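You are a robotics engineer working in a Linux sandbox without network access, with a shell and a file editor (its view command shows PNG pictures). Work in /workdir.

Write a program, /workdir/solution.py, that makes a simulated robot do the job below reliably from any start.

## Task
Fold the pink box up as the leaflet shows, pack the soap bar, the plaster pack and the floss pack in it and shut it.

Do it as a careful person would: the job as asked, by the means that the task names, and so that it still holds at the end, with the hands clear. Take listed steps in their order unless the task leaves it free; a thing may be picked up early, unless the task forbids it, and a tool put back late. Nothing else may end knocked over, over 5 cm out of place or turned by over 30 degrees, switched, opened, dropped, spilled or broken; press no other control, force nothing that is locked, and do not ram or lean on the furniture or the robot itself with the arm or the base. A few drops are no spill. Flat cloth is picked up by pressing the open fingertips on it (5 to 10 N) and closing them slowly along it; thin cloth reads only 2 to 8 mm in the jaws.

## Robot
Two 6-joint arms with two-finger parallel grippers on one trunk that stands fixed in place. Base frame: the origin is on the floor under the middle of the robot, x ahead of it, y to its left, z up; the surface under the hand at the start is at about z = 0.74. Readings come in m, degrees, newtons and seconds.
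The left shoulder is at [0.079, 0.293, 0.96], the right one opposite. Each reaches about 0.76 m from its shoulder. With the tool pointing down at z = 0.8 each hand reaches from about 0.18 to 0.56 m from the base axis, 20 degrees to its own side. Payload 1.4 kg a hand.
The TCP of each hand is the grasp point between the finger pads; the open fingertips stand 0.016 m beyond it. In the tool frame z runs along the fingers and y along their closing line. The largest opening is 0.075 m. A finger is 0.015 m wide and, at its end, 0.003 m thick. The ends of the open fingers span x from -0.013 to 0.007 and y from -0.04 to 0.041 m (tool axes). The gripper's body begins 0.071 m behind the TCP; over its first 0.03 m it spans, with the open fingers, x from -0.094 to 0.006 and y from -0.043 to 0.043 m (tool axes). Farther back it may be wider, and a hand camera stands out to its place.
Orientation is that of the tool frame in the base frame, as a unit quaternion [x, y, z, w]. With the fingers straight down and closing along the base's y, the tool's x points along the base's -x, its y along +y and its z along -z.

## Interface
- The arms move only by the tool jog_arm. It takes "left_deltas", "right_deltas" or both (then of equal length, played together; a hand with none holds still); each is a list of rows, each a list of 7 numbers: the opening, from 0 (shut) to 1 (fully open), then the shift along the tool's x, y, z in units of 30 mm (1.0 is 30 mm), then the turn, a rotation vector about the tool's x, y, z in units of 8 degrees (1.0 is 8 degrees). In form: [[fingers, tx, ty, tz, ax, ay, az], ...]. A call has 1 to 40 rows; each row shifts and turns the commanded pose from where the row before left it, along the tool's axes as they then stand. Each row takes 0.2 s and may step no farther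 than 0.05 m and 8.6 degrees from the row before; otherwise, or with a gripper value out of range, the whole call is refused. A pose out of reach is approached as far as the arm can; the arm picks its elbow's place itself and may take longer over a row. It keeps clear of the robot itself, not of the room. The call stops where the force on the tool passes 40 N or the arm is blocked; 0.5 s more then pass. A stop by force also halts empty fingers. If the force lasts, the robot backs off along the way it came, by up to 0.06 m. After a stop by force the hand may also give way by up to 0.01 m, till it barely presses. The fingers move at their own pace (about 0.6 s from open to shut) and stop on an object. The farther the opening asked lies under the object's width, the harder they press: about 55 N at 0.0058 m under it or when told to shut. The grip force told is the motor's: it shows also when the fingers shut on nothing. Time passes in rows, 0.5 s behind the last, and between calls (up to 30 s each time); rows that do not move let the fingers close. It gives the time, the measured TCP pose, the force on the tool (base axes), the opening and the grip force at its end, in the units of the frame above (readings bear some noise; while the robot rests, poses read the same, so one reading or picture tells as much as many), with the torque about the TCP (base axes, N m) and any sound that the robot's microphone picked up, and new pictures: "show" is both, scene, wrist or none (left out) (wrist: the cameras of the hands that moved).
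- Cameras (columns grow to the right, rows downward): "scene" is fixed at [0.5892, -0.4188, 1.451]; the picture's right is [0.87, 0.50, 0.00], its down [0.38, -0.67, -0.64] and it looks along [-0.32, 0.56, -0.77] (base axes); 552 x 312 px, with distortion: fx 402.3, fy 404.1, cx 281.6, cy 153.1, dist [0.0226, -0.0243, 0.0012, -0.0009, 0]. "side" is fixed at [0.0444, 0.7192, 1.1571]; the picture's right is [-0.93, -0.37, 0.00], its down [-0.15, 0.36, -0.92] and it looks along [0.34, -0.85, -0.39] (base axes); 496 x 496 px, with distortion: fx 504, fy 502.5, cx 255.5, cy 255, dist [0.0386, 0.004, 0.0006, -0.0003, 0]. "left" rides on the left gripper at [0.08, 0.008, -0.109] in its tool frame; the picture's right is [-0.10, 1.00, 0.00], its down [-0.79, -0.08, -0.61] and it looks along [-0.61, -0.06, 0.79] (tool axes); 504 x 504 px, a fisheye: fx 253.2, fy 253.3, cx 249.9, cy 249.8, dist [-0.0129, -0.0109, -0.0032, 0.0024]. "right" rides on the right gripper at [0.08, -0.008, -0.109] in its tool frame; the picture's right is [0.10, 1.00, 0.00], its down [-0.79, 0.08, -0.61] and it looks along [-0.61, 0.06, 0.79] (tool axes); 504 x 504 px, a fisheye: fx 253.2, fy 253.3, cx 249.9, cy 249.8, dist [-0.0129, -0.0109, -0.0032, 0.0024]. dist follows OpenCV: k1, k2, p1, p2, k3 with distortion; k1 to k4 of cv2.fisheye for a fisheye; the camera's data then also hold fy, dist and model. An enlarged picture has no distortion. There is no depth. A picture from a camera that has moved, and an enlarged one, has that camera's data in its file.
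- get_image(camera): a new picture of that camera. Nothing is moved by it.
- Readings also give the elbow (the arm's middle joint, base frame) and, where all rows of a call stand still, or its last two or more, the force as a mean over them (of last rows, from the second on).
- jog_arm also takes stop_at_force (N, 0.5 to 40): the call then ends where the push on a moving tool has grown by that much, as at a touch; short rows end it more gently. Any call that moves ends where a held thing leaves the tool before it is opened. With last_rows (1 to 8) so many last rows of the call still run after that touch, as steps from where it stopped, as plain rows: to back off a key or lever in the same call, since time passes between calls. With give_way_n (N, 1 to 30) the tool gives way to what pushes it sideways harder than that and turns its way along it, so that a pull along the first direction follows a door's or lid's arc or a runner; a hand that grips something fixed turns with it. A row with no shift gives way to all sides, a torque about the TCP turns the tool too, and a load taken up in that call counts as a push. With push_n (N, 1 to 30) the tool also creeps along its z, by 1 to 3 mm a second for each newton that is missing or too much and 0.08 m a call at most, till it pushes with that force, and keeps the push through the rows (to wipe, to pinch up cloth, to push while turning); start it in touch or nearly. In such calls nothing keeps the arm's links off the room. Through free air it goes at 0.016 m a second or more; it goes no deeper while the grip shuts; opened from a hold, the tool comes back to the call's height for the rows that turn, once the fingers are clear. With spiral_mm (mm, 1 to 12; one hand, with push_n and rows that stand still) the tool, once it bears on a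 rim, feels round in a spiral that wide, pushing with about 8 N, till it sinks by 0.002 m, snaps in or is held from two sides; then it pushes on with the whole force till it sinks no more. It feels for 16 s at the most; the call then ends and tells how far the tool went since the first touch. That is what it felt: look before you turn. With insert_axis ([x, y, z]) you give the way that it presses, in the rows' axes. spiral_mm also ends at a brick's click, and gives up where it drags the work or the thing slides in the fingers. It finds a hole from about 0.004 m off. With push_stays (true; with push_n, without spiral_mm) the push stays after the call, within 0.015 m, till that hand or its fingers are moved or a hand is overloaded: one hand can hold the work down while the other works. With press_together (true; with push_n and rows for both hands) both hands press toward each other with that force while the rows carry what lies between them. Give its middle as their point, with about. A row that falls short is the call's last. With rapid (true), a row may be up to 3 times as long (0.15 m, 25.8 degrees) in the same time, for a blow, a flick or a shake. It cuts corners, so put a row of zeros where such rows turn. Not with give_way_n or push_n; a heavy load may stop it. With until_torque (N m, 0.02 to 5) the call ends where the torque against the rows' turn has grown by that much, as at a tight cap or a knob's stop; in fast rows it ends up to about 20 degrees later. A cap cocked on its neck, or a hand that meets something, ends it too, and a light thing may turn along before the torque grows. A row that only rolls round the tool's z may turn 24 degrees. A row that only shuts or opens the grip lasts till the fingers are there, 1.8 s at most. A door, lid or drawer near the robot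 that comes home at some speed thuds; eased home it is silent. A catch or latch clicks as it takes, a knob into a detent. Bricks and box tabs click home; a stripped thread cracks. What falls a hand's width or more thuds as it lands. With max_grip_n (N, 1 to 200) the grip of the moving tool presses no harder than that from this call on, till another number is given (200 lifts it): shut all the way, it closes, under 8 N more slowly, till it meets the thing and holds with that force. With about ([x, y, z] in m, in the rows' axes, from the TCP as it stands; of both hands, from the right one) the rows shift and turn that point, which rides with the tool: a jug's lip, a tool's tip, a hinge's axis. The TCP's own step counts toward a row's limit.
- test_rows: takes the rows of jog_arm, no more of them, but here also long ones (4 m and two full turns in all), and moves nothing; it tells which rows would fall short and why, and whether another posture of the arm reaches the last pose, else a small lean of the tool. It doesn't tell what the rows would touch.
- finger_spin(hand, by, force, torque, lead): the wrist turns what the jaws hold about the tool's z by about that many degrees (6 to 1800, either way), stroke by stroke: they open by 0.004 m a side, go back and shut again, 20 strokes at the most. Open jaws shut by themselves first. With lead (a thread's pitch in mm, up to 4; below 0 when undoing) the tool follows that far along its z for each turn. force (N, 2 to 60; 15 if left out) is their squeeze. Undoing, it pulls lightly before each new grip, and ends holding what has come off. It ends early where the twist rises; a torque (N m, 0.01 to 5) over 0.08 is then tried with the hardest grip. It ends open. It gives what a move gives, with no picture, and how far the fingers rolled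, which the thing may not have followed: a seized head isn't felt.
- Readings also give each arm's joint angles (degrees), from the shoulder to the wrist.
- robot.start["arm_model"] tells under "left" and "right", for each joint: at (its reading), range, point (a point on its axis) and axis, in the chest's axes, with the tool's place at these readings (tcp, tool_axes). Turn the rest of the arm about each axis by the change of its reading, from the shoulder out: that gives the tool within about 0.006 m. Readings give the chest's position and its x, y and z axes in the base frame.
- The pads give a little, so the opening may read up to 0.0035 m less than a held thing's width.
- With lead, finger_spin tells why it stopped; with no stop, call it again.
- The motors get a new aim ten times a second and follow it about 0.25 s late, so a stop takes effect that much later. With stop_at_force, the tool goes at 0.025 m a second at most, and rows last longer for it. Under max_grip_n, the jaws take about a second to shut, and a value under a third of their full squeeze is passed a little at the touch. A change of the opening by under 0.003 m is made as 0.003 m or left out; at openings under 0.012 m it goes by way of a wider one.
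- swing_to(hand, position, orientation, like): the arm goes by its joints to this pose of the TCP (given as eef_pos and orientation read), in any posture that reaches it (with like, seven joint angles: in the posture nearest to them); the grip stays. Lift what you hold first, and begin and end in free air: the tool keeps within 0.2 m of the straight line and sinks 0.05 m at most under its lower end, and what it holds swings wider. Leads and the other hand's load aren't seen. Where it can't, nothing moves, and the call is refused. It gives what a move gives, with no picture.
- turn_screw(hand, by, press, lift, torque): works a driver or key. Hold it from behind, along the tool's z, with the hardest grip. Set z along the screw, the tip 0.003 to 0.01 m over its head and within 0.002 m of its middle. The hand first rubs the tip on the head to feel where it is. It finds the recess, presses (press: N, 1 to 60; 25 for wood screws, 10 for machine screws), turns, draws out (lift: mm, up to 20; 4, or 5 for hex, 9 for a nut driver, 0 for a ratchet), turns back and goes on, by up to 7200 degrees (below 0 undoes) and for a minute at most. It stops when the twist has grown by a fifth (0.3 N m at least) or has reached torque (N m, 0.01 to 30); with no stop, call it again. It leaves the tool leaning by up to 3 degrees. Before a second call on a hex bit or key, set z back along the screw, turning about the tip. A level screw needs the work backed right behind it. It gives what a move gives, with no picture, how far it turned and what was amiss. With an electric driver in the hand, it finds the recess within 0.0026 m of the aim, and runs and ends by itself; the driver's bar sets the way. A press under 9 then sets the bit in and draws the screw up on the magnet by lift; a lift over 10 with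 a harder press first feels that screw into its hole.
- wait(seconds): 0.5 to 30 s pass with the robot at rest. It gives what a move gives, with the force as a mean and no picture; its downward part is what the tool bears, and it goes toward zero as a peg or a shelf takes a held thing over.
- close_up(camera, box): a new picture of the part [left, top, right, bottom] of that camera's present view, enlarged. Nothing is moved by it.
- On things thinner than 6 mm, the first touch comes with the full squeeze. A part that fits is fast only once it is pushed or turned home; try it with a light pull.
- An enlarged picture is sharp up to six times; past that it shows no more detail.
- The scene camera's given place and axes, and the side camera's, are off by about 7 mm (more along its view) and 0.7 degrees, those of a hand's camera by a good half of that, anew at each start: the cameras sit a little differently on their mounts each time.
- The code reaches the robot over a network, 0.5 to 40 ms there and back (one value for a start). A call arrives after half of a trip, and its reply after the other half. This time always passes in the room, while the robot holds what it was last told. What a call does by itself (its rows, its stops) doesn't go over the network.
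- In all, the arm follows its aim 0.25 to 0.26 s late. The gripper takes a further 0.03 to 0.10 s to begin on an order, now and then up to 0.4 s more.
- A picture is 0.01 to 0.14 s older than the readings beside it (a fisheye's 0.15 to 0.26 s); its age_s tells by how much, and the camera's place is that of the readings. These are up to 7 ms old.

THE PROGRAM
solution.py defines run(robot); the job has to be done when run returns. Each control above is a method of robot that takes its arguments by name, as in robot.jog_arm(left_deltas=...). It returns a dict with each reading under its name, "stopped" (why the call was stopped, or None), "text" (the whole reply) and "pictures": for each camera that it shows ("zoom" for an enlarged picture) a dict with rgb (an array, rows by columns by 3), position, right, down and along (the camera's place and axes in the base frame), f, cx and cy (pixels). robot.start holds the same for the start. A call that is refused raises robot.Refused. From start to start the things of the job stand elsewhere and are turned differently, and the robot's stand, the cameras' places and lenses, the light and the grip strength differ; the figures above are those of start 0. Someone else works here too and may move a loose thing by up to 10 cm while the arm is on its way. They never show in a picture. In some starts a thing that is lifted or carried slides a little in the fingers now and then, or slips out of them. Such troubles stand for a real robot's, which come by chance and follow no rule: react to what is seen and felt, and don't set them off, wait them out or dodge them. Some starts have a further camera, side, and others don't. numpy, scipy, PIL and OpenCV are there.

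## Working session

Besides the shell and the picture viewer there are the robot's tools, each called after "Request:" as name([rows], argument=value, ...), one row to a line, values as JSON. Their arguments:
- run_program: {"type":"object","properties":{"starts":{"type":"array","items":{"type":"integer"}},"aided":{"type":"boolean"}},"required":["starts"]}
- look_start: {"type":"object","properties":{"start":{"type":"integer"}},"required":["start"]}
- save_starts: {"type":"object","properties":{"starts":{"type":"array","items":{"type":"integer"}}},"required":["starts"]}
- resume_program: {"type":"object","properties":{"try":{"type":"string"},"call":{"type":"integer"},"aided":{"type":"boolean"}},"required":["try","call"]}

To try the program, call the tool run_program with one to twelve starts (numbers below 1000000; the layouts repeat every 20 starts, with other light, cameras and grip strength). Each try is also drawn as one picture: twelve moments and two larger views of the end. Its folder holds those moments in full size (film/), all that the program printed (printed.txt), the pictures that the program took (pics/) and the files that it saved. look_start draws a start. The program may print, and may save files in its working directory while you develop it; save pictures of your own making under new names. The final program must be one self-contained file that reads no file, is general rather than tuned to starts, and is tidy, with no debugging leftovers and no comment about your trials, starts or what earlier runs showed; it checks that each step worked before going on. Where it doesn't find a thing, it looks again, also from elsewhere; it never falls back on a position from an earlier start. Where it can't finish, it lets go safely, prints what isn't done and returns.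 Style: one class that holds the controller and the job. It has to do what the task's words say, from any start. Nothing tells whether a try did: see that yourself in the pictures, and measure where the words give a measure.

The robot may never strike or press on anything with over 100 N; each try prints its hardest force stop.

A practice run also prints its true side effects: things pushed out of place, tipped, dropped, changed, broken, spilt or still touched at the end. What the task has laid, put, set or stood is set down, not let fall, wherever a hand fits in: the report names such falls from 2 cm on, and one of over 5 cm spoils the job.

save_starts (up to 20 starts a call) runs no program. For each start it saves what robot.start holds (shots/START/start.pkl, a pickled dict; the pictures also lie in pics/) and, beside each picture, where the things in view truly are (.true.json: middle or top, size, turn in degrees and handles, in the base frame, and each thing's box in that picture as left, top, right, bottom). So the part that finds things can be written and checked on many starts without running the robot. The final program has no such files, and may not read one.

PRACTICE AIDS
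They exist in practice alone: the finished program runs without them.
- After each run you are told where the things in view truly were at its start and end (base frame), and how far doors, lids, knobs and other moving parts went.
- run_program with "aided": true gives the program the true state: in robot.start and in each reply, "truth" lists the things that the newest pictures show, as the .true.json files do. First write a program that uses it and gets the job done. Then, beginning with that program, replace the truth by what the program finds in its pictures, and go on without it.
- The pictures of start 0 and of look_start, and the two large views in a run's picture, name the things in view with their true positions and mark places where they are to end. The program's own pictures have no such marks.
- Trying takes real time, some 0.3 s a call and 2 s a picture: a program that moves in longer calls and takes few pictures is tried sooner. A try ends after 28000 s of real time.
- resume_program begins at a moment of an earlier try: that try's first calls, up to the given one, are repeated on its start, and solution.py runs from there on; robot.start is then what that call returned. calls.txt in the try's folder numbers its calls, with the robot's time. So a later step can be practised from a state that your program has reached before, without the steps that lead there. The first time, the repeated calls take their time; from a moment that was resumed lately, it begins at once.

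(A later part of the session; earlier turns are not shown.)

```bash
cd /workdir && cat src/00_head.py src/10_arm.py
```

```text
"""Fold a roll-end postal box from its flat blank, pack three things in it and shut it.

Box frame: origin on the table under the middle of the base, y toward the lid, x toward the side that lies
farther from the robot. It is left-handed where the lid lies to the robot's right, so that the same moves
serve with the hands' parts swapped. Places in the box frame and openings are in mm, the room is in metres.
"""
import re
from collections import namedtuple
from itertools import product

import cv2
import numpy as np
from scipy.ndimage import map_coordinates
from scipy.spatial.transform import Rotation

MM = 0.001
HANDS = ("left", "right")
JOINTS = [0, 1, 3, 4, 5, 6]
OPENING, AGAPE = 75, 71
CARD = 3 * MM
X, Y, UP = np.eye(3)
SIDE, END = {1: "far", -1: "near"}, {1: "back", -1: "front"}
COMPLIANCE = 1.1 / np.array([80, 80, 80, 10, 10, 10])


def mirrored(points):
    return [(-x, y) for x, y in reversed(points)]


def symmetric(half):
    return half + mirrored(half)


def blank_panels():
    """Name: (parent, point on the crease, crease direction, outline), in mm on the flat blank."""
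    side = [(86.5, -78.3), (135.4, -78.3), (135.4, 78.3), (86.5, 78.3)]
    front_ear = [(89.5, -137.7), (123.2, -137.7), (133.4, -118), (133.4, -78.3), (89.5, -78.3)]
    back_ear = [(89.5, 78.3), (133.4, 78.3), (133.4, 113.7), (123, 133.7), (89.5, 133.7)]
    wing = [(82.2, 136), (92.6, 139.5), (105.3, 151.3), (114.3, 164.6), (122.8, 181.6), (122.8, 260), (82.2, 277.3)]
    inner = [(29.5, -184.2), (32.5, -187.2), (62.5, -187.2), (65.5, -184.2), (80.7, -184.2), (83.5, -137.3)]
    return {
        "base": (None, (0, 0), (1, 0), symmetric([(86.5, -81.6), (86.5, 81.6)])),
        "far side": ("base", (86.5, 0), (0, -1), side),
        "near side": ("base", (-86.5, 0), (0, 1), mirrored(side)),
        "far front ear": ("far side", (0, -78.3), (-1, 0), front_ear),
        "near front ear": ("near side", (0, -78.3), (-1, 0), mirrored(front_ear)),
        "far back ear": ("far side", (0, 78.3), (1, 0), back_ear),
        "near back ear": ("near side", (0, 78.3), (1, 0), mirrored(back_ear)),
        "front wall": ("base", (0, -81.6), (-1, 0), symmetric([(88, -130.6), (88, -81.6)])),
        "wall top": ("front wall", (0, -130.6), (-1, 0), symmetric([(83.5, -137.3), (83.5, -130.6)])),
        "inner wall": ("wall top", (0, -137.3), (-1, 0), symmetric(inner)),
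        "back wall": ("base", (0, 81.6), (1, 0), symmetric([(86.5, 81.6), (86.5, 130.7)])),
        "lid": ("back wall", (0, 130.7), (1, 0), symmetric([(82.2, 130.7), (82.2, 283.6)])),
        "far wing": ("lid", (82.2, 0), (0, -1), wing),
        "near wing": ("lid", (-82.2, 0), (0, 1), mirrored(wing)),
        "flap": ("lid", (0, 283.6), (1, 0), symmetric([(76.7, 283.6), (65.2, 324)])),
    }


PANELS = blank_panels()
CREASES = list(PANELS)[1:]

# Length, width and height of the things to pack, and their places in the box (mm).
GOODS = {"soap bar": (78, 50, 20), "plaster pack": (70, 46, 19), "floss pack": (56, 48, 18)}
SLOTS = {"soap bar": (0, 41), "plaster pack": (-30, -26), "floss pack": (39, -25)}
TABLE = 0.74
TIP = np.array([2, 0, 15.5])
ROBOT_PLATE = np.array(list(product([0.15, 0.17], np.arange(-0.45, 0.45, 0.015), [0.8, 0.83, 0.853])))

# Where the box best stands for a stage of the work (m; y counts toward its lid), the rectangles that have to be free
# of things then, and the points that have to be over the table and at least so far (m) from the robot.
Stage = namedtuple("Stage", "x y footprint outposts")
TRAY, FLAT_FRONT = [(-90, -90), (92, 325)], [(-90, -188), (92, 0)]
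FLAT_SIDE, FLAT_WING = [(0, -138), (150, 134)], [(0, 136), (123, 277)]
NEAR_WALL, NEAR_EDGE = [((-95, -80), 0.2), ((-95, 80), 0.2)], [((-139, -55), 0.212), ((-139, 39), 0.212)]
STAGES = {
    "blank": Stage(0.39, -0.03, [TRAY, FLAT_FRONT, FLAT_WING, FLAT_SIDE], NEAR_WALL + NEAR_EDGE),
    "far side": Stage(0.365, -0.03, [TRAY, FLAT_FRONT, FLAT_WING, FLAT_SIDE], NEAR_WALL),
    "near side": Stage(0.365, -0.03, [TRAY, FLAT_FRONT, FLAT_WING], NEAR_WALL + NEAR_EDGE),
    "front": Stage(0.365, -0.03, [TRAY, FLAT_FRONT, FLAT_WING], NEAR_WALL),
    "far wing": Stage(0.36, -0.09, [TRAY, FLAT_WING, [(0, 205), (145, 250)]], NEAR_WALL),
    "near wing": Stage(0.38, -0.09, [TRAY], NEAR_WALL + [((-127, 228), 0.25)]),
    "packing": Stage(0.36, -0.04, [TRAY, [(0, -90), (115, 250)]], NEAR_WALL + [((0, 0), 0.34), ((0, 300), 0.335)]),
}

# How a panel is creased from the table: the end whose hand pushes, the point of the edge (mm) with that hand's yaw, opening
# and lean, the degrees to which it is pushed, at which it comes to rest, and the least that will do, and the other hand's hold.
Crease = namedtuple("Crease", "end edge yaw width lean top rest least hold axes")
FOLDS = {
    "far side": Crease(-1, (135.4, -55, 0), 90, 62, 28, 143, 78, 74, (15, 52), (-90, 33, 0)),
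    "near side": Crease(-1, (-135.4, -55, 0), 90, 62, 28, 143, 78, 74, (-15, 52), (-90, 33, 0)),
    "far wing": Crease(1, (122.8, 228, 0), -90, 54, 30, 156, 93, 87, (0, 187), (0, 0, 40)),
    "near wing": Crease(1, (-122.8, 228, 0), -90, 54, 30, 156, 93, 87, (0, 187), (0, 0, 40)),
    "flap": Crease(1, (0, 324, 0), 0, 54, 8, 110, 62, 50, (0, 187), (0, 0, 40)),
}

# Fingertip paths that fold the front: y and z (mm), the hand's lean and roll, its opening, and its push along y and z (N).
HOOK = [(-165, 28, 0, 40, 0, 0.7, 0.7), (-156, 49, 0, 20, 0, 1.5, 0.5), (-137, 66, 0, -5, 0, 2.5, -0.5), (-119, 68, 0, -28, 0, 3.5, -2),
        (-103, 61, 0, -28, 0, 3.5, -2.5), (-97, 57, 0, -25, 0, 3, -3)]
RAISE = [(-150, 5, 0, 55, 75, 0, 0), (-128, 6, 0, 55, 75, 0.5, 1), (-119, 18, 0, 56, 75, 1.5, 2.5), (-111, 27, 0, 58, 75, 2, 2),
         (-101, 33, 0, 58, 75, 3, 1.5), (-90, 37, 0, 58, 75, 3.5, 0), (-81, 37, 0, 58, 75, 4, -1.5)]
PRESS = [(-83, 35, 0, 52, 56, 3.5, -2), (-83, 35, 0, 40, 50, 2.5, -3), (-83, 35, 0, 28, 45, 1.5, -5), (-83, 35, 0, 20, 42, 1, -6),
         (-83, 34, 0, 11, 40, 0.5, -7)]
SQUEEZE = [(-83, 27, -6, 0, 36, 1, -3), (-83, 26, -16, 1, 26, 1, -3), (-83, 24, -24, 1, 15, 0, -3)]

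# Places in the estimator's state: the box, its creases, then the errors of each arm and fixed camera.
BOX, HANDED = slice(0, 4), 4
FOLD = {name: 5 + i for i, name in enumerate(CREASES)}
SHAPE = 5 + len(CREASES)
ARM_PRIOR = {
    "zero": [0.015, 0.015, 0.015, 0.02, 0.02, 0.05],
    "gain": [0.01] * 6,
    "sag": [0.0, 0.0015, 0.0015, 0.008, 0.01, 0.0],
    "play": [0.002, 0.001, 0.001, 0.002, 0.002, 0.003],
    "local": [0.002, 0.002, 0.003, 0.004, 0.004, 0.004],
    "foot": [0.002] * 3 + [0.004] * 3,
    "mount": [0.003] * 3 + [0.005] * 3,
}
ARM_SIZE = 6 * len(ARM_PRIOR)
ARM = {hand: {kind: slice(SHAPE + i * ARM_SIZE + 6 * j, SHAPE + i * ARM_SIZE + 6 * j + 6)
              for j, kind in enumerate(ARM_PRIOR)} for i, hand in enumerate(HANDS)}
FIXED = {name: slice(SHAPE + 2 * ARM_SIZE + 6 * i, SHAPE + 2 * ARM_SIZE + 6 * i + 6)
         for i, name in enumerate(("scene", "side"))}
STATES = SHAPE + 2 * ARM_SIZE + 12


# A true tool pose, an opening, and the (force, point) pairs that the hand is to press with there.
Aim = namedtuple("Aim", "pose width pushes")

# A picture and the true pose of its camera.
View = namedtuple("View", "picture camera")


class Failed(Exception):
    """A step of the job could not be done."""


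def unit(v):
    return np.asarray(v, float) / np.linalg.norm(v)


def skew(v):
    return np.array([[0, -v[2], v[1]], [v[2], 0, -v[0]], [-v[1], v[0], 0]])


def exp_turn(vector):
    """Rotation matrix of a rotation vector in radians."""
    return cv2.Rodrigues(np.asarray(vector, float))[0]


def log_turn(matrix):
    return Rotation.from_matrix(matrix).as_rotvec()


def turn(axis, degrees):
    return exp_turn(unit(axis) * np.radians(degrees))


def frame(position, rotation):
    pose = np.eye(4)
    pose[:3, :3], pose[:3, 3] = rotation, position
    return pose


def nudge(six):
    return frame(six[:3], exp_turn(six[3:]))


def carry(pose, points):
    return np.asarray(points, float) @ pose[:3, :3].T + pose[:3, 3]


def between(a, b, share):
    rotation = a[:3, :3] @ exp_turn(share * log_turn(a[:3, :3].T @ b[:3, :3]))
    return frame(a[:3, 3] + share * (b[:3, 3] - a[:3, 3]), rotation)


def gap(a, b):
    """Distance and angle between two poses."""
    return np.linalg.norm(a[:3, 3] - b[:3, 3]), np.degrees(np.linalg.norm(log_turn(a[:3, :3].T @ b[:3, :3])))


def stance(yaw=0, lean=0, roll=0):
    """Tool axes. At yaw 0 the jaws close along y, lean points the fingers toward x and roll toward y."""
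    return turn(UP, yaw) @ turn(X, roll) @ turn(Y, -lean) @ np.diag([-1.0, 1.0, -1.0])


def drawn_back(aim, back, up=0):
    """The aim, drawn back along the fingers and lifted (mm), without its pushes."""
    return Aim(frame(up * MM * UP, np.eye(3)) @ aim.pose @ frame(-back * MM * UP, np.eye(3)), aim.width, ())


def outside(points, low, high):
    """How far the nearest of the points lies outside a block; below 0 if one lies in it."""
    return np.maximum(np.subtract(low, points), np.subtract(points, high)).max(-1).min()


def polar(degrees):
    return np.cos(np.radians(degrees)), np.sin(np.radians(degrees))


def given_camera(picture):
    axes = np.array([picture["right"], picture["down"], picture["along"]]).T
    return frame(picture["position"], Rotation.from_matrix(axes).as_matrix())


def project(picture, camera, points):
    """Pixels of points, for the lens of this picture standing at this pose."""
    x, y, z = np.moveaxis((points - camera[:3, 3]) @ camera[:3, :3], -1, 0)
    k = picture.get("dist")
    if picture.get("model") == "fisheye":
        radius = np.hypot(x, y) + 1e-12
        angle = np.arctan2(radius, z)
        scale = angle * np.polyval([k[3], k[2], k[1], k[0], 1], np.minimum(angle, 1.2) ** 2) / radius
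        x, y = x * scale, y * scale
    else:
        x, y = x / np.maximum(z, MM), y / np.maximum(z, MM)
        if k is not None:
            r2 = np.minimum(x * x + y * y, 1.0)
            scale = np.polyval([k[4], k[1], k[0], 1], r2)
            x, y = (x * scale + 2 * k[2] * x * y + k[3] * (r2 + 2 * x * x),
                    y * scale + 2 * k[3] * x * y + k[2] * (r2 + 2 * y * y))
    return np.stack([picture["cx"] + picture["f"] * x, picture["cy"] + picture.get("fy", picture["f"]) * y], -1)


def sample(image, pixels):
    return map_coordinates(image, [pixels[..., 1], pixels[..., 0]], order=1, cval=np.nan)


def box_frame(shape):
    return frame(shape[:3], exp_turn(UP * shape[3]) @ np.diag([np.sign(shape[HANDED]), 1, 1]))


def panel_poses(shape):
    """Pose of each panel (mapping flat-blank points to the room) and each crease's point and axis."""
    poses = {"base": box_frame(shape) @ frame(UP * CARD / 2, np.eye(3))}
    axes = {}
    for name in CREASES:
        parent, point, direction, _ = PANELS[name]
        point, direction = np.array([*point, 0]) * MM, np.array([*direction, 0.0])
        rotation = exp_turn(direction * shape[FOLD[name]])
        poses[name] = poses[parent] @ frame(point - rotation @ point, rotation)
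        axes[name] = carry(poses[parent], point), poses[parent][:3, :3] @ direction * np.sign(shape[HANDED])
    return poses, axes


def crease_of(name):
    """A point on a panel's crease and the way out from it to the panel's edge, on the flat blank."""
    _, point, direction, _ = PANELS[name]
    return np.array([*point, 0.0]), np.cross(UP, [*direction, 0.0])


def outline(name):
    return np.array(PANELS[name][3], float) * MM


def on_panel(name, points, margin=0.0):
    """Whether flat-blank points lie on the panel's convex hull, widened by the margin."""
    corners = cv2.convexHull(outline(name).astype(np.float32))[:, 0].astype(float)
    along = np.roll(corners, -1, 0) - corners
    outward = np.c_[along[:, 1], -along[:, 0]] / np.linalg.norm(along, axis=1)[:, None]
    return (points[..., :2] @ outward.T - (corners * outward).sum(1) < margin).all(-1)


def rim_samples(name, step=5 * MM):
    """Points along a panel's outline, their outward normals, and the panel (or "") creased on there."""
    corners = outline(name)
    relatives = [other for other in PANELS if PANELS[other][0] == name or other == PANELS[name][0]]
    points, normals = [], []
    for a, b in zip(corners, np.roll(corners, -1, 0)):
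        length = np.linalg.norm(b - a)
        if length > 10 * MM:
            count = max(1, round((length - 5 * MM) / step))
            along = (b - a) / length
            for distance in 2.5 * MM + (np.arange(count) + 0.5) / count * (length - 5 * MM):
                points.append([*(a + along * distance), 0])
                normals.append([along[1], -along[0], 0])
    points, normals = np.array(points), np.array(normals)
    joined = np.full(len(points), "", object)
    for other in relatives:
        joined[on_panel(other, points + 0.5 * MM * normals)] = other
    return points, normals, joined


def overhead(view, middle, cells, step):
    """The view as seen from straight above, on a square grid of a level plane; rows go along x. Black where unseen."""
    offsets = np.arange(-cells, cells + 1) * step
    points = np.stack(np.meshgrid(offsets, offsets, [0.0], indexing="ij"), -1)[:, :, 0] + middle
    pixels = project(view.picture, view.camera, points).astype(np.float32)
    return cv2.remap(view.picture["rgb"], pixels[..., 0], pixels[..., 1], cv2.INTER_LINEAR).astype(np.float32)


def shadow(view, faces, middle, cells, step):
    """The cells of such a grid that the faces (polygons in the room) hide from the view."""
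    eye, hidden = view.camera[:3, 3], np.zeros((2 * cells + 1,) * 2, np.uint8)
    for face in faces:
        reach = 1 / np.maximum((eye[2] - face[:, 2:]) / (eye[2] - middle[2]), 0.25)
        corners = (eye + (face - eye) * reach - middle)[:, 1::-1] / step + cells
        cv2.fillPoly(hidden, [np.round(corners * 16).astype(np.int32)], 1, shift=4)
    return hidden


def balanced(rgb):
    """Colours as shares of those of the pale table nearby."""
    light = rgb.mean(-1)
    pale = (np.ptp(rgb, axis=-1) < 0.2 * light) & (light > 0.55 * np.percentile(light, 90))
    if pale.sum() < 50:
        return rgb / 180
    typical = np.median(rgb[pale], axis=0)
    pale &= np.ptp(rgb / typical, axis=-1) < 0.07 * light / typical.mean()
    small = cv2.resize(np.dstack([rgb, np.ones_like(light)]) * pale[..., None], (24, 24), interpolation=cv2.INTER_AREA)
    near = cv2.resize(cv2.GaussianBlur(small, (0, 0), 1.2), light.shape[::-1]) + 0.01 * np.r_[typical, 1]
    return (rgb * near[..., 3:] / near[..., :3]).astype(np.float32)


def disc(radius):
    return cv2.getStructuringElement(cv2.MORPH_ELLIPSE, (2 * round(radius) + 1,) * 2)


def likeness(name, rgb, step):
    """Two layers of an overhead picture: how much it looks like the named thing, and like what that stands on."""
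    red, green, blue = np.moveaxis(balanced(rgb), -1, 0)
    total = red + green + blue + 0.1
    pink = ((red - green) / total > 0.055) & ((red - green) / total < 0.3) & (blue > 0.9 * green) & (total > 0.4)
    like, ground = pink, total > 1.5
< truncated lines 326-441 >
...["axis"][j])
            points.append(carry(pose, point))
            axes.append(pose[:3, :3] @ axis)
            rotation = exp_turn(axis * (angle - np.radians(model["at"][j])))
            pose = pose @ frame(point - rotation @ point, rotation)
        return pose @ frame(model["tcp"], np.array(model["tool_axes"]).T), np.array(points), np.array(axes)

    def inverse(self, hand, pose, seed):
        """Joint angles near the seed that give the pose; None where there are none."""
        joints = np.array(seed)
        for _ in range(25):
            now, points, axes = self.forward(hand, joints)
            miss = np.r_[pose[:3, 3] - now[:3, 3], log_turn(pose[:3, :3] @ now[:3, :3].T)]
            if np.abs(miss).max() < 2e-4:
                return joints
            jacobian = np.vstack([np.cross(axes, now[:3, 3] - points).T, axes.T])
            step = np.linalg.solve(jacobian.T @ jacobian + 1e-5 * np.eye(6), jacobian.T @ miss)
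            joints = joints + step * min(1.0, 0.5 / np.abs(step).max())
        return None

    def joint_room(self, hand, joints):
        """Degrees left to the nearest joint limit; the stretched elbow counts as one."""
        if joints is None:
            return -90.0
        low, high = np.array(self.model[hand]["range"], float)[JOINTS].T
        low[2] = max(low[2], 20.0)
        return min((np.degrees(joints) - low).min(), (high - np.degrees(joints)).min())

    def error_factors(self, hand, joints):
        """What each kind of joint error is multiplied by in this posture."""
        tool, points, axes = self.forward(hand, joints)
        masses = [(1.4, points[1:3].mean(0)), (1.0, points[2:4].mean(0)), (0.45, points[4]), (0.4, points[5]),
                  (0.7, carry(tool, [-0.04, 0, -0.1]))]
        torque = np.array([sum(mass * 9.81 * np.cross(UP, centre - points[j]) @ axes[j]
                               for mass, centre in masses[max(j - 1, 0):]) for j in range(6)])
        middle = np.radians([35, 35, 90, 35, 90, 0])
        return {"zero": np.ones(6), "gain": joints - middle, "sag": torque - [0, 10, 5, 0, 0, 0],
                "play": self.slack[hand], "local": np.ones(6)}

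    def true_tool(self, hand, joints, about=None):
        """Where the tool truly is at these joint readings.

        With about (a point in the tool frame) also the derivative of its shift and turn by the state.
        """
        places, factors = ARM[hand], self.error_factors(hand, joints)
        tool, points, axes = self.forward(hand, joints + sum(self.state[places[k]] * f for k, f in factors.items()))
        foot = frame(points[0], np.eye(3))
        tool = foot @ nudge(self.state[places["foot"]]) @ np.linalg.inv(foot) @ tool
        if about is None:
            return tool
        point = carry(tool, about)
        by_joint = np.vstack([np.cross(axes, point - points).T, axes.T])
        derivative = np.zeros((6, STATES))
        for kind, factor in factors.items():
            derivative[:, places[kind]] = by_joint * factor
        derivative[:, places["foot"]] = np.block([[np.eye(3), -skew(point - points[0])], [np.zeros((3, 3)), np.eye(3)]])
        return tool, derivative

    def tool(self, hand):
        return self.true_tool(hand, self.joints[hand])

    def as_read(self, hand, pose, seed):
        """The reading, and its joint angles, at which the tool truly stands at this pose."""
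        aim, joints = pose, seed
        for _ in range(2):
            joints = self.inverse(hand, aim, joints)
            if joints is None:
                return aim, None
            aim = pose @ np.linalg.inv(self.true_tool(hand, joints)) @ self.forward(hand, joints)[0]
        return aim, self.inverse(hand, aim, joints)

    def travelled(self, hand, joints):
        """Note a change of posture: the gears' play goes to one side, and local errors are forgotten."""
        change = joints - self.joints[hand]
        self.joints[hand] = joints
        self.slack[hand] = np.clip(self.slack[hand] - change / 0.005, -1, 1)
        place, keep = ARM[hand]["local"], np.exp(-np.linalg.norm(change) / 1.0)
        self.state[place] *= keep
        self.covariance[place] *= keep
        self.covariance[:, place] *= keep
        self.covariance[place, place] += np.diag((1 - keep ** 2) * np.square(ARM_PRIOR["local"]))

    def reach(self, hand, pose):
        """Joint angles for a true pose, whatever the arm's present posture; None where there are none."""
        foot = self.forward(hand, self.joints[hand])[1][0]
        bearing = np.arctan2(pose[1, 3] - foot[1], pose[0, 3] - foot[0])
        twist = (bearing - np.arctan2(-pose[1, 0], -pose[0, 0]) + np.pi) % (2 * np.pi) - np.pi
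        side = 1 if hand == "right" else -1
        joints = self.as_read(hand, pose, [side * bearing, 0.6, 1.6, 0.6, 1.6, side * twist])[1]
        return joints if self.joint_room(hand, joints) > 2 else None

    def leaning(self, hand, pose):
        """The pose, leaned away from the arm's foot by as little as brings it within reach."""
        across = np.cross(pose[:3, 3] - self.forward(hand, self.joints[hand])[1][0], UP)
        for lean in (0, 5, 10, 15, 20, 25, 30, 40, 50, -10, -20):
            leaned = frame(pose[:3, 3], turn(across, lean) @ pose[:3, :3])
            if self.reach(hand, leaned) is not None:
                return leaned
        raise Failed(f"the {hand} arm cannot reach {np.round(pose[:3, 3], 3).tolist()}")

    def adapted(self, hand, aim):
        """The aim, leaned if the arm cannot get there from its present posture."""
        joints = self.as_read(hand, aim.pose, self.joints[hand])[1]
        return aim if self.joint_room(hand, joints) > 1 else aim._replace(pose=self.leaning(hand, aim.pose))

    # ---------------------------------------------------------------- motion

    def take_reading(self, reply):
        self.reading = reply
        self.clicks += reply.get("heard", "").count("click")
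        for hand in HANDS:
            joints = self.inverse(hand, self.read_pose(hand), self.read_joints(hand))
            self.travelled(hand, self.read_joints(hand) if joints is None else joints)

    def wait(self, seconds):
        self.take_reading(self.robot.wait(seconds=seconds))

    def jog(self, steps, **options):
        """Command each hand's list of (pose as read, opening), one a row. Returns whether all rows ran."""
        for first in range(0, len(next(iter(steps.values()))), 40):
            rows, poses = {hand: [] for hand in steps}, {hand: [self.command[hand]] for hand in steps}
            for hand in steps:
                for pose, width in steps[hand][first:first + 40]:
                    step = np.linalg.inv(poses[hand][-1]) @ pose
                    shift, twist = step[:3, 3], log_turn(step[:3, :3])
                    rows[hand].append([float(v) for v in (width / OPENING, *(shift / 0.03), *(np.degrees(twist) / 8))])
                    poses[hand].append(poses[hand][-1] @ nudge(np.r_[shift, twist]))
            reply = self.robot.jog_arm(**{hand + "_deltas": rows[hand] for hand in steps}, **options)
            self.take_reading(reply)
            short = re.search(r"out of reach.*?row (\d+)", reply["text"])
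            for hand in steps:
                done = int(short[1]) - 1 if short else len(rows[hand])
                self.command[hand], self.opening[hand] = poses[hand][done], rows[hand][min(done, len(rows[hand]) - 1)][0] * OPENING
            if reply["stopped"]:
                self.command = {hand: self.read_pose(hand) for hand in HANDS}
            if reply["stopped"] or short:
                self.adrift |= set(HANDS if reply["stopped"] else steps)
                return False
        return True

    def swing(self, hand, pose):
        """Go by the joints to a true pose in free air; this also makes the commanded pose known again after a stop."""
        pose, joints = self.as_read(hand, pose, self.reach(hand, pose))
        self.take_reading(self.robot.swing_to(hand=hand, position=pose[:3, 3].tolist(), like=np.insert(np.degrees(joints), 2, 0).tolist(),
                                              orientation=Rotation.from_matrix(pose[:3, :3]).as_quat().tolist()))
        self.command[hand] = pose
        self.adrift.discard(hand)

    def pressing(self, hand, joints, pushes):
        """The pose to command so that the soft joints, held at these angles, give these pushes."""
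        _, points, axes = self.forward(hand, joints)
        torque = sum(np.cross(axes, point - points) @ force for force, point in pushes)
        return self.forward(hand, joints + torque * COMPLIANCE)[0]

    def command_for(self, hand, aim):
        """The command under which the soft joints come to rest at the aim, pressing as it asks."""
        pose, joints = self.as_read(hand, aim.pose, self.joints[hand])
        if self.joint_room(hand, joints) < 0.5:
            raise Failed(f"the {hand} arm cannot reach {np.round(aim.pose[:3, 3], 3).tolist()}")
        self.travelled(hand, joints)
        return self.pressing(hand, joints, aim.pushes) if aim.pushes else pose

    def move_both(self, plans, pace=30, **options):
        """Take the hands through their aims together, along straight lines, by at most pace (mm) a row."""
        steps = {hand: [(self.command[hand], self.opening[hand])] for hand in plans}
        for aims in zip(*plans.values()):
            legs = {hand: (*steps[hand][-1], self.command_for(hand, aim), aim.width) for hand, aim in zip(plans, aims)}
            gaps = np.array([gap(start, end) for start, _, end, _ in legs.values()])
            count = max(1, int(np.ceil((gaps / [pace * MM, 8]).max())))
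            for hand, (start, first, end, last) in legs.items():
                steps[hand] += [(between(start, end, share), last if min(first, last) == 0 else first + share * (last - first))
                                for share in np.arange(1, count + 1) / count]
        return self.jog({hand: rows[1:] for hand, rows in steps.items()}, **options)

    def move(self, hand, aims, pace=30, **options):
        return self.move_both({hand: aims}, pace, **options)

    def insist(self, hand, aim):
        """Go to the aim, although card that gives way between the fingers stops the arm."""
        for _ in range(8):
            if self.move(hand, [aim], 5):
                return True
            if "held thing" not in self.reading["text"]:
                break
        return False

    def settle(self, hand, aim, within=0.7 * MM):
        """Work against the joints' friction until the tool rests at the aim."""
        for _ in range(3):
            miss = aim.pose[:3, 3] - self.tool(hand)[:3, 3]
            if np.linalg.norm(miss) < within:
                return
            shifted = frame(np.clip(miss, -6 * MM, 6 * MM), np.eye(3)) @ self.command[hand]
            self.jog({hand: [(shifted, self.opening[hand])]})

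    def follow(self, hand, aims, pace=6):
        """Go through the aims one by one, making up at each for what the load held the tool back at the last."""
        offset = np.zeros(3)
        for aim in aims:
            self.move(hand, [aim._replace(pose=frame(offset, np.eye(3)) @ aim.pose)], pace)
            offset = np.clip(offset + 0.7 * (aim.pose[:3, 3] - self.tool(hand)[:3, 3]), -15 * MM, 15 * MM)

    def jaws(self, hand, width, force=200):
        """Open or shut the fingers, squeezing with no more than the force. Returns the opening reached."""
        self.jog({hand: [(self.command[hand], min(width, OPENING))]}, max_grip_n=force)
        return self.width(hand)

    def width(self, hand):
        return self.reading[hand + "_width"] / MM

    def raised(self, hand, pose, height):
        rise = max(0.0, self.state[2] + height * MM - pose[2, 3])
        return self.leaning(hand, frame(UP * rise, np.eye(3)) @ pose)

    def travel(self, hand, aim, height=120):
        """Go up to the height, across by the joints, and down to the aim."""
        start, end = self.raised(hand, self.tool(hand), height), self.raised(hand, aim.pose, height)
        if hand in self.adrift:
            self.move(hand, [Aim(start, self.opening[hand], ())], 45)
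            self.swing(hand, start)
        first, last = self.reach(hand, start), self.reach(hand, end)
        count = max(1, int(np.ceil(np.abs(last - first).max() / 0.25)))
        across = [self.true_tool(hand, first + (last - first) * k / count) for k in range(1, count + 1)]
        aims = [Aim(start, self.opening[hand], ())] + [Aim(pose, aim.width, ()) for pose in across] + [aim]
        if not self.move(hand, aims, 45):
            raise Failed(f"the {hand} arm was stopped on its way")

    def ease(self, hand, rise=0, back=0):
        """Stop pressing where the hand now is, then lift it and draw its fingers back along their length (mm)."""
        here = drawn_back(Aim(self.tool(hand), self.opening[hand], ()), 0, 0.15 * np.clip(self.reading[hand + "_force"][2], 0, 25))
        aims = [here] + [drawn_back(here, back, rise)] * bool(rise or back)
        self.move(hand, [self.adapted(hand, aim) for aim in aims], 20)

    def park(self, hand, height=120):
        side = 1 if hand == "left" else -1
        pose = frame([0.29, side * 0.36, self.state[2] + 0.24], stance(-side * 45, 5))
        if hand in self.adrift or gap(self.tool(hand), pose)[0] > 0.03:
            self.travel(hand, Aim(pose, self.opening[hand], ()), height)

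    def aim(self, point, axes, width=0, finger=0, force=None, other_force=None):
        """Aim that puts a fingertip (1 or -1; 0 for their middle) at a point of the box frame.

        That fingertip presses with the force, and the opposite one with the other force.
        """
        box, point = box_frame(self.state), np.array(point, float)
        tip = TIP + finger * width / 2 * Y
        pose = box @ frame((point - axes @ tip) * MM, axes) @ np.diag([1, np.sign(self.state[HANDED]), 1, 1])
        places = (force, point), (other_force, point - axes[:, 1] * finger * width)
        return Aim(pose, width, [(box[:3, :3] @ push, carry(box, at * MM)) for push, at in places if push is not None])

    def hand_at(self, end):
        """The hand on the side of the box's lid (1) or of its front (-1)."""
        return "left" if end * np.cos(self.state[3]) > 0 else "right"

    def within_reach(self, hand, aims):
        return all(self.reach(hand, aim.pose) is not None for aim in aims)

    def clear_of_robot(self, hand, aim):
        """Whether the command for an aim that presses, which lies beyond the aim, keeps off the robot's plate."""
        joints = self.reach(hand, aim.pose)
        return joints is not None and self.leeway(aim._replace(pose=self.pressing(hand, joints, aim.pushes)), ROBOT_PLATE) > 3

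    def fingertip(self, hand, finger=0):
        """Where a fingertip is in the box frame."""
        tip = (TIP + np.sign(self.state[HANDED]) * finger * self.width(hand) / 2 * Y) * MM
        return carry(np.linalg.inv(box_frame(self.state)) @ self.tool(hand), tip) / MM
```

```bash
cd /workdir && sed -n 318,400p src/00_head.py; sed -n 1,48p src/10_arm.py
```

```text
def likeness(name, rgb, step):
    """Two layers of an overhead picture: how much it looks like the named thing, and like what that stands on."""
    red, green, blue = np.moveaxis(balanced(rgb), -1, 0)
    total = red + green + blue + 0.1
    pink = ((red - green) / total > 0.055) & ((red - green) / total < 0.3) & (blue > 0.9 * green) & (total > 0.4)
    like, ground = pink, total > 1.5
    if name in GOODS:
        like = {"soap bar": (green - blue) / total > 0.14,
                "plaster pack": (red - np.maximum(green, blue)) / total > 0.22,
                "floss pack": (blue > red) & (blue > 1.08) | ((blue - red) / total > 0.03) & (blue > 0.7)}[name]
        like = cv2.morphologyEx((like & (total > 0.3)).astype(np.uint8), cv2.MORPH_CLOSE, disc(5 * MM / step))
        for blob in cv2.findContours(like, cv2.RETR_EXTERNAL, cv2.CHAIN_APPROX_SIMPLE)[0]:
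            if max(cv2.minAreaRect(blob)[1]) * step < 0.11:
                cv2.fillConvexPoly(like, cv2.convexHull(blob), 1)
        ground = pink | ground & (np.abs(red - blue) / total < 0.12)
    return np.dstack([np.where(like, 1, -1.0 * (total > 1.5)), np.where(like, -1, ground)]).astype(np.float32)


def match(name, views, faces_at, middle, yaws, span, radius, step):
    """How well a thing's shadow fits its colour, for each yaw and each shift from the middle by up to span.

    Each view that shows the thing wholly adds about 1 there.
    """
    cells = round(radius / step)
    scores = np.zeros((len(yaws),) + (2 * round(span / step) + 1,) * 2, np.float32)
    for view in views:
        layers = likeness(name, overhead(view, middle, cells + round(span / step), step), step)
        for score, yaw in zip(scores, yaws):
            inside = shadow(view, faces_at(yaw), middle, cells, step)
            ring = cv2.dilate(inside, disc(9 * MM / step)) - inside
            pattern = np.dstack([part / max(part.sum(), 1) / 2 for part in (inside, ring)])
            score += cv2.matchTemplate(layers, pattern.astype(np.float32), cv2.TM_CCORR)
    return scores


def best_match(scores, middle, yaws, step):
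    """The best place (x, y, yaw) of a match, and its score."""
    turned, row, column = np.unravel_index(scores.argmax(), scores.shape)
    return np.r_[middle[:2] + (np.array([row, column]) - scores.shape[1] // 2) * step, yaws[turned]], float(scores.max())


def block_faces(name, place, table):
    """The faces that show a thing's colour: of the white floss pack only the top does."""
    length, width, height = np.multiply(GOODS[name], MM)
    ring = np.array([(1, 1, 0), (-1, 1, 0), (-1, -1, 0), (1, -1, 0)]) * (length / 2, width / 2, 0)
    low = carry(frame([*place[:2], table], exp_turn(UP * place[2])), ring)
    high = low + height * UP
    sides = [np.array([low[i - 1], low[i], high[i], high[i - 1]]) for i in range(4)]
    return [high] + sides * (name != "floss pack")


def box_faces(shape):
    return [carry(pose, np.c_[outline(name), np.zeros(len(outline(name)))]) for name, pose in panel_poses(shape)[0].items()]


def misfit(view, shape):
    """Shares of the box's picture in which card shows beside a box of this shape, and in which the table shows through it."""
    red, green, blue = np.moveaxis(cv2.GaussianBlur(view.picture["rgb"].astype(np.float32), (0, 0), 1), -1, 0)
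    pinkness = (red - green) / (red + green + 20)
    pink = (pinkness > 0.07) & (pinkness < 0.35) & (blue > 0.85 * green)
    pale = (pinkness < 0.04) & (green > 0.6 * np.percentile(green, 90))
    inside = np.zeros(pink.shape, np.uint8)
    for name, pose in panel_poses(shape)[0].items():
        cv2.fillPoly(inside, [np.round(project(view.picture, view.camera, carry(pose, RIMS[name][0]))).astype(np.int32)], 1)
    blobs = cv2.connectedComponents(cv2.morphologyEx(pink.astype(np.uint8), cv2.MORPH_OPEN, disc(2)))[1]
    card = np.isin(blobs, blobs[inside > 0]) & (blobs > 0)
    slack = disc(3 * MM * view.picture["f"] / np.linalg.norm(view.camera[:3, 3] - shape[:3]) + 1)
    return np.array([(card & (cv2.dilate(inside, slack) == 0)).sum(), (pale & (cv2.erode(inside, slack) > 0)).sum()]) / max(inside.sum(), 1)


def panel_grid(name):
    corners = outline(name)
    spans = [np.linspace(low, high, 2 + round((high - low) / 0.012)) for low, high in zip(corners.min(0), corners.max(0))]
    grid = np.array(list(product(*spans, [0.0])))
    return grid[on_panel(name, grid, 0.1 * MM)]


RIMS = {name: rim_samples(name) for name in PANELS}
GRIDS = {name: np.vstack([panel_grid(name), RIMS[name][0]]) for name in PANELS}


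class BoxPacker:
    """Controller for the two arms, estimator of the box and of the arms' errors, and the job itself."""

    def __init__(self, robot):
        self.robot = robot
        self.reading = robot.start
        self.model = robot.start["arm_model"]
        self.chest = frame(robot.start["chest position"], np.array(robot.start["chest axes"]).T)
        self.command = {hand: self.read_pose(hand) for hand in HANDS}
        self.opening = {hand: OPENING for hand in HANDS}
        self.joints = {hand: self.read_joints(hand) for hand in HANDS}
        self.slack = {hand: np.zeros(6) for hand in HANDS}
        self.mount = {hand: np.linalg.inv(self.read_pose(hand)) @ given_camera(robot.start["pictures"][hand])
                      for hand in HANDS}
        self.adrift, self.clicks = set(), 0
        self.goods, self.packed, self.carried = {}, {}, None
        self.table_edge, self.row_end = None, None
        self.state = np.zeros(STATES)
        spread = np.zeros(STATES)
        spread[BOX] = 0.01, 0.01, 0.003, 0.03
        for hand in HANDS:
            for kind, values in ARM_PRIOR.items():
                spread[ARM[hand][kind]] = values
        for place in FIXED.values():
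            spread[place] = [0.006] * 3 + [0.01] * 3
        self.covariance = np.diag(spread ** 2)

    # ---------------------------------------------------------------- kinematics

    def read_pose(self, hand):
        return frame(self.reading[hand + "_eef_pos"], Rotation.from_quat(self.reading[hand + "_orientation"]).as_matrix())

    def read_joints(self, hand):
        return np.radians(self.reading[hand + "_joint angles"])[JOINTS]

    def forward(self, hand, joints):
        """Tool pose, and a point on and the direction of each joint's axis."""
        model = self.model[hand]
        pose, points, axes = self.chest, [], []
        for angle, j in zip(joints, JOINTS):
            point, axis = np.array(model["point"][j]), unit(model["axis"][j])
            points.append(carry(pose, point))
            axes.append(pose[:3, :3] @ axis)
            rotation = exp_turn(axis * (angle - np.radians(model["at"][j])))
            pose = pose @ frame(point - rotation @ point, rotation)
        return pose @ frame(model["tcp"], np.array(model["tool_axes"]).T), np.array(points), np.array(axes)

    def inverse(self, hand, pose, seed):
```

```bash
cd /workdir && cat src/20_see.py
```

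```text
    # ---------------------------------------------------------------- estimation

    def absorb(self, derivative, miss, noise):
        """Kalman update with measurements that miss their prediction by this much."""
        spread = derivative @ self.covariance @ derivative.T + np.diag(np.square(noise) * np.ones(len(miss)))
        gain = np.linalg.solve(spread, derivative @ self.covariance).T
        self.state += gain @ miss
        self.covariance -= gain @ spread @ gain.T

    def expect(self, name, degrees, doubt):
        """Forget what was known of a crease, and take it to stand within doubt of these degrees."""
        place = FOLD[name]
        self.state[place] = np.radians(degrees)
        self.covariance[place], self.covariance[:, place] = 0, 0
        self.covariance[place, place] = np.radians(doubt) ** 2

    def unsettle(self, shift, degrees):
        """Allow for the box having been moved by about that much."""
        self.covariance[BOX, BOX] += np.diag([shift * MM, shift * MM, 0, np.radians(degrees)]) ** 2

    def angle(self, name):
        return np.degrees(self.state[FOLD[name]])

    def camera(self, name, picture):
        """A camera's true pose, and the derivative of its shift and turn by the state."""
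        if name in FIXED:
            given, error = given_camera(picture), self.state[FIXED[name]]
            derivative = np.zeros((6, STATES))
            derivative[:, FIXED[name]] = np.eye(6)
            return frame(given[:3, 3] + error[:3], exp_turn(error[3:]) @ given[:3, :3]), derivative
        mount = self.mount[name] @ nudge(self.state[ARM[name]["mount"]])
        tool, derivative = self.true_tool(name, self.joints[name], about=mount[:3, 3])
        pose = tool @ mount
        derivative[:, ARM[name]["mount"]] = np.kron(np.eye(2), pose[:3, :3])
        return pose, derivative

    def find_fingertips(self, hand, picture):
        """Learn how the hand's camera sits on its mount from where it shows the open fingertips."""
        bright = picture["rgb"].max(-1).astype(np.float32)
        along, across = np.arange(-26, 16, 0.25), np.arange(-18, 18, 0.25)
        place = ARM[hand]["mount"]
        for side in (-1, 1):
            tip = np.array([4.5 * MM, side * (self.reading[hand + "_width"] / 2 + 1.2 * MM), 16.5 * MM])
            mount = self.mount[hand] @ nudge(self.state[place])
            pixel = project(picture, mount, tip)
            ahead = unit(pixel - project(picture, mount, tip + np.array([0, side, -10]) * MM))
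            aside = np.array([-ahead[1], ahead[0]])
            patch = sample(bright, pixel + along[:, None, None] * ahead + across[None, :, None] * aside)
            dark, light = np.percentile(patch, [4, 70])
            labels = cv2.connectedComponents((patch < (dark + light) / 2).astype(np.uint8))[1]
            if light < 1.6 * dark or not labels[0].any():
                continue
            finger = labels == np.bincount(labels[0][labels[0] > 0]).argmax()
            end = np.nonzero(finger.any(1))[0].max()
            near_end = finger[max(end - 12, 0):end - 4]
            if end < 20 or end > len(along) - 4 or near_end.sum(1).max() > 40:
                continue
            seen = pixel + along[end] * ahead + (near_end * across).sum() / near_end.sum() * aside
            derivative = np.zeros((2, STATES))
            derivative[:, place] = np.array([project(picture, mount @ nudge(1e-4 * e), tip) - pixel for e in np.eye(6)]).T / 1e-4
            self.absorb(derivative, seen - pixel, 0.5)

    def visible_rims(self, shape, camera):
        """Sample points on the rims of the panels' faces that the camera sees."""
        poses, _ = panel_poses(shape)
        eye = camera[:3, 3]
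        parts = []
        for index, (name, (points, normals, joined)) in enumerate(RIMS.items()):
            facing = np.sign(carry(np.linalg.inv(poses[name]), eye)[2])
            keep = joined == ""
            parts.append((np.full(keep.sum(), index), points[keep] + facing * CARD / 2 * UP, normals[keep]))
        owner, points, normals = (np.concatenate(column) for column in zip(*parts))
        stack = np.array(list(poses.values()))[owner]
        room = np.einsum("nij,nj->ni", stack[:, :3, :3], points) + stack[:, :3, 3]
        seen = np.ones(len(owner), bool)
        for index, name in enumerate(PANELS):
            back = np.linalg.inv(poses[name])
            local, origin = carry(back, room), carry(back, eye)
            behind = (local[:, 2] * np.sign(origin[2]) < -CARD) & (owner != index)
            share = local[:, 2] / (local[:, 2] - origin[2] + 1e-12)
            seen &= ~(behind & on_panel(name, local + share[:, None] * (origin - local), 1.5 * MM))
        return owner[seen], points[seen], normals[seen]

    @staticmethod
    def rim_pixels(picture, camera, shape, owner, points):
        """Pixels of panel points and their derivative by the camera's pose and the box's shape."""
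        poses, axes = panel_poses(shape)
        stack = np.array(list(poses.values()))[owner]
        room = np.einsum("nij,nj->ni", stack[:, :3, :3], points) + stack[:, :3, 3]
        pixels = project(picture, camera, room)
        by_point = np.stack([project(picture, camera, room + 1e-5 * e) - pixels for e in np.eye(3)], -1) / 1e-5
        motion = np.zeros((len(room), 3, 6 + SHAPE))
        motion[:, :, :3], motion[:, :, 6:9] = -np.eye(3), np.eye(3)
        for k, e in enumerate(np.eye(3)):
            motion[:, :, 3 + k] = -np.cross(e, room - camera[:3, 3])
        motion[:, :, 9] = np.cross(UP, room - shape[:3])
        for index, name in enumerate(PANELS):
            rows = owner == index
            while name != "base":
                motion[rows, :, 6 + FOLD[name]] = np.cross(axes[name][1], room[rows] - axes[name][0])
                name = PANELS[name][0]
        return pixels, by_point @ motion

    @staticmethod
    def match_rims(layers, pixels, normals, reach):
        """Offset along each normal of the step from pink card to something else; nan where none shows."""
        offsets = np.arange(-reach - 4, reach + 4.01, 0.5)
        pinkness, light, redness = (sample(layer, pixels[:, None] + normals[:, None] * offsets[:, None]) for layer in layers)
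        fits = (pinkness[:, :-16] > 0.07) & (pinkness[:, 16:] < 0.05) & (light[:, 16:] > 0.65 * light[:, :-16])
        step = np.nan_to_num(np.where(fits, redness[:, 6:-10] - redness[:, 10:-6], 0))
        rows, best = np.arange(len(step)), step.argmax(1)
        inside = np.clip(best, 1, step.shape[1] - 2)
        a, b, c = (step[rows, inside + k] for k in (-1, 0, 1))
        fine = np.clip(0.5 * (a - c) / np.minimum(a - 2 * b + c, -1e-6), -0.5, 0.5)
        return np.where((b > 8) & (best == inside), offsets[8:-8][inside] + 0.5 * fine, np.nan)

    def fit_picture(self, name, picture):
        """Fit the box's outline to a picture and update the state."""
        rgb = cv2.GaussianBlur(picture["rgb"].astype(np.float32), (0, 0), 0.7)
        redness = rgb[..., 0] - rgb[..., 1]
        layers = redness / (rgb[..., 0] + rgb[..., 1] + 20), rgb.mean(-1), redness
        start, derivative = self.camera(name, picture)
        link = np.vstack([derivative, np.eye(SHAPE, STATES)])
        prior = link @ self.covariance @ link.T + np.diag([0.0003 ** 2] * 3 + [0.001 ** 2] * 3 + [1e-10] * SHAPE)
        firmness = np.linalg.inv(prior)
        change = np.zeros(6 + SHAPE)

        def shifted():
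            return frame(start[:3, 3] + change[:3], exp_turn(change[3:6]) @ start[:3, :3]), self.state[:SHAPE] + change[6:]

        for reach in (30, 20, 12, 6, 4, 3):
            camera, shape = shifted()
            owner, points, outward = self.visible_rims(shape, camera)
            pixels, _ = self.rim_pixels(picture, camera, shape, owner, points)
            along = self.rim_pixels(picture, camera, shape, owner, points + MM * np.cross(UP, outward))[0] - pixels
            out = self.rim_pixels(picture, camera, shape, owner, points + MM * outward)[0] - pixels
            normals = np.c_[along[:, 1], -along[:, 0]] / (np.linalg.norm(along, axis=1)[:, None] + 1e-9)
            normals *= np.sign((normals * out).sum(1))[:, None]
            found = self.match_rims(layers, pixels, normals, reach)
            good = np.isfinite(found)
            if good.sum() < 20:
                return
            owner, points, normals, targets = owner[good], points[good], normals[good], (pixels + found[:, None] * normals)[good]
            for _ in range(4):
                pixels, slope = self.rim_pixels(picture, *shifted(), owner, points)
                miss, slope = ((targets - pixels) * normals).sum(1), np.einsum("ni,nij->nj", normals, slope)
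                width = max(0.7, reach / 5)
                weight = 1 / (1 + (miss / width) ** 2) / (1.5 * width) ** 2
                evidence = slope.T @ (slope * weight[:, None])
                change += np.linalg.solve(evidence + firmness, slope.T @ (weight * miss) - firmness @ change)
        gain = self.covariance @ link.T @ firmness
        self.state += gain @ change
        self.covariance -= gain @ (prior - np.linalg.inv(evidence + firmness)) @ gain.T
        self.covariance = (self.covariance + self.covariance.T) / 2

    def view(self, name):
        """A picture taken at rest, and the true pose of its camera."""
        self.wait(0.5)
        return self.placed(name, self.robot.get_image(camera=name)["pictures"][name])

    def placed(self, name, picture):
        return View(picture, self.camera(name, picture)[0])

    def fit_view(self, name, view):
        """Fit the box to a view. Returns the misfit that is left."""
        self.fit_picture(name, view.picture)
        return misfit(self.placed(name, view.picture), self.state).sum()

    def look(self, hand, view=None):
        """Learn from a hand's camera how the box stands. Fails if it has been moved, so that the step begins anew."""
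        view = view or self.view(hand)
        before = self.state.copy(), self.covariance.copy()
        miss = self.fit_view(hand, view)
        if miss > 0.04:
            fitted, self.state, self.covariance = (self.state, self.covariance), before[0].copy(), before[1].copy()
            self.search_box([view])
            if self.fit_view(hand, view) > 0.6 * miss:
                self.state, self.covariance = fitted if miss < 0.25 else before
            if miss >= 0.25 or np.linalg.norm(self.state[:2] - before[0][:2]) > 20 * MM:
                raise Failed("the box is not where it was")
        return self.placed(hand, view.picture)

    def choose_angle(self, name, views, believed):
        """Take a crease to stand as it is believed to, unless another angle fits the views clearly better."""
        def cost(degrees):
            self.expect(name, degrees, 8)
            return np.mean([misfit(view, self.state).sum() for view in views]) + 0.006 * (degrees != believed)

        self.expect(name, min((believed, 0, 20, 40, 60, 80, 95), key=cost), 8)

    def inspect(self, hand, name, degrees):
        """Look whether a crease stands at about these degrees or has sprung back, and measure it."""
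        view = self.view(hand)
        self.expect(name, degrees, 8)
        self.unsettle(2, 1)
        self.fit_picture(hand, view.picture)
        self.choose_angle(name, [self.placed(hand, view.picture)], self.angle(name))
        self.unsettle(2, 1)
        self.look(hand, view)
```

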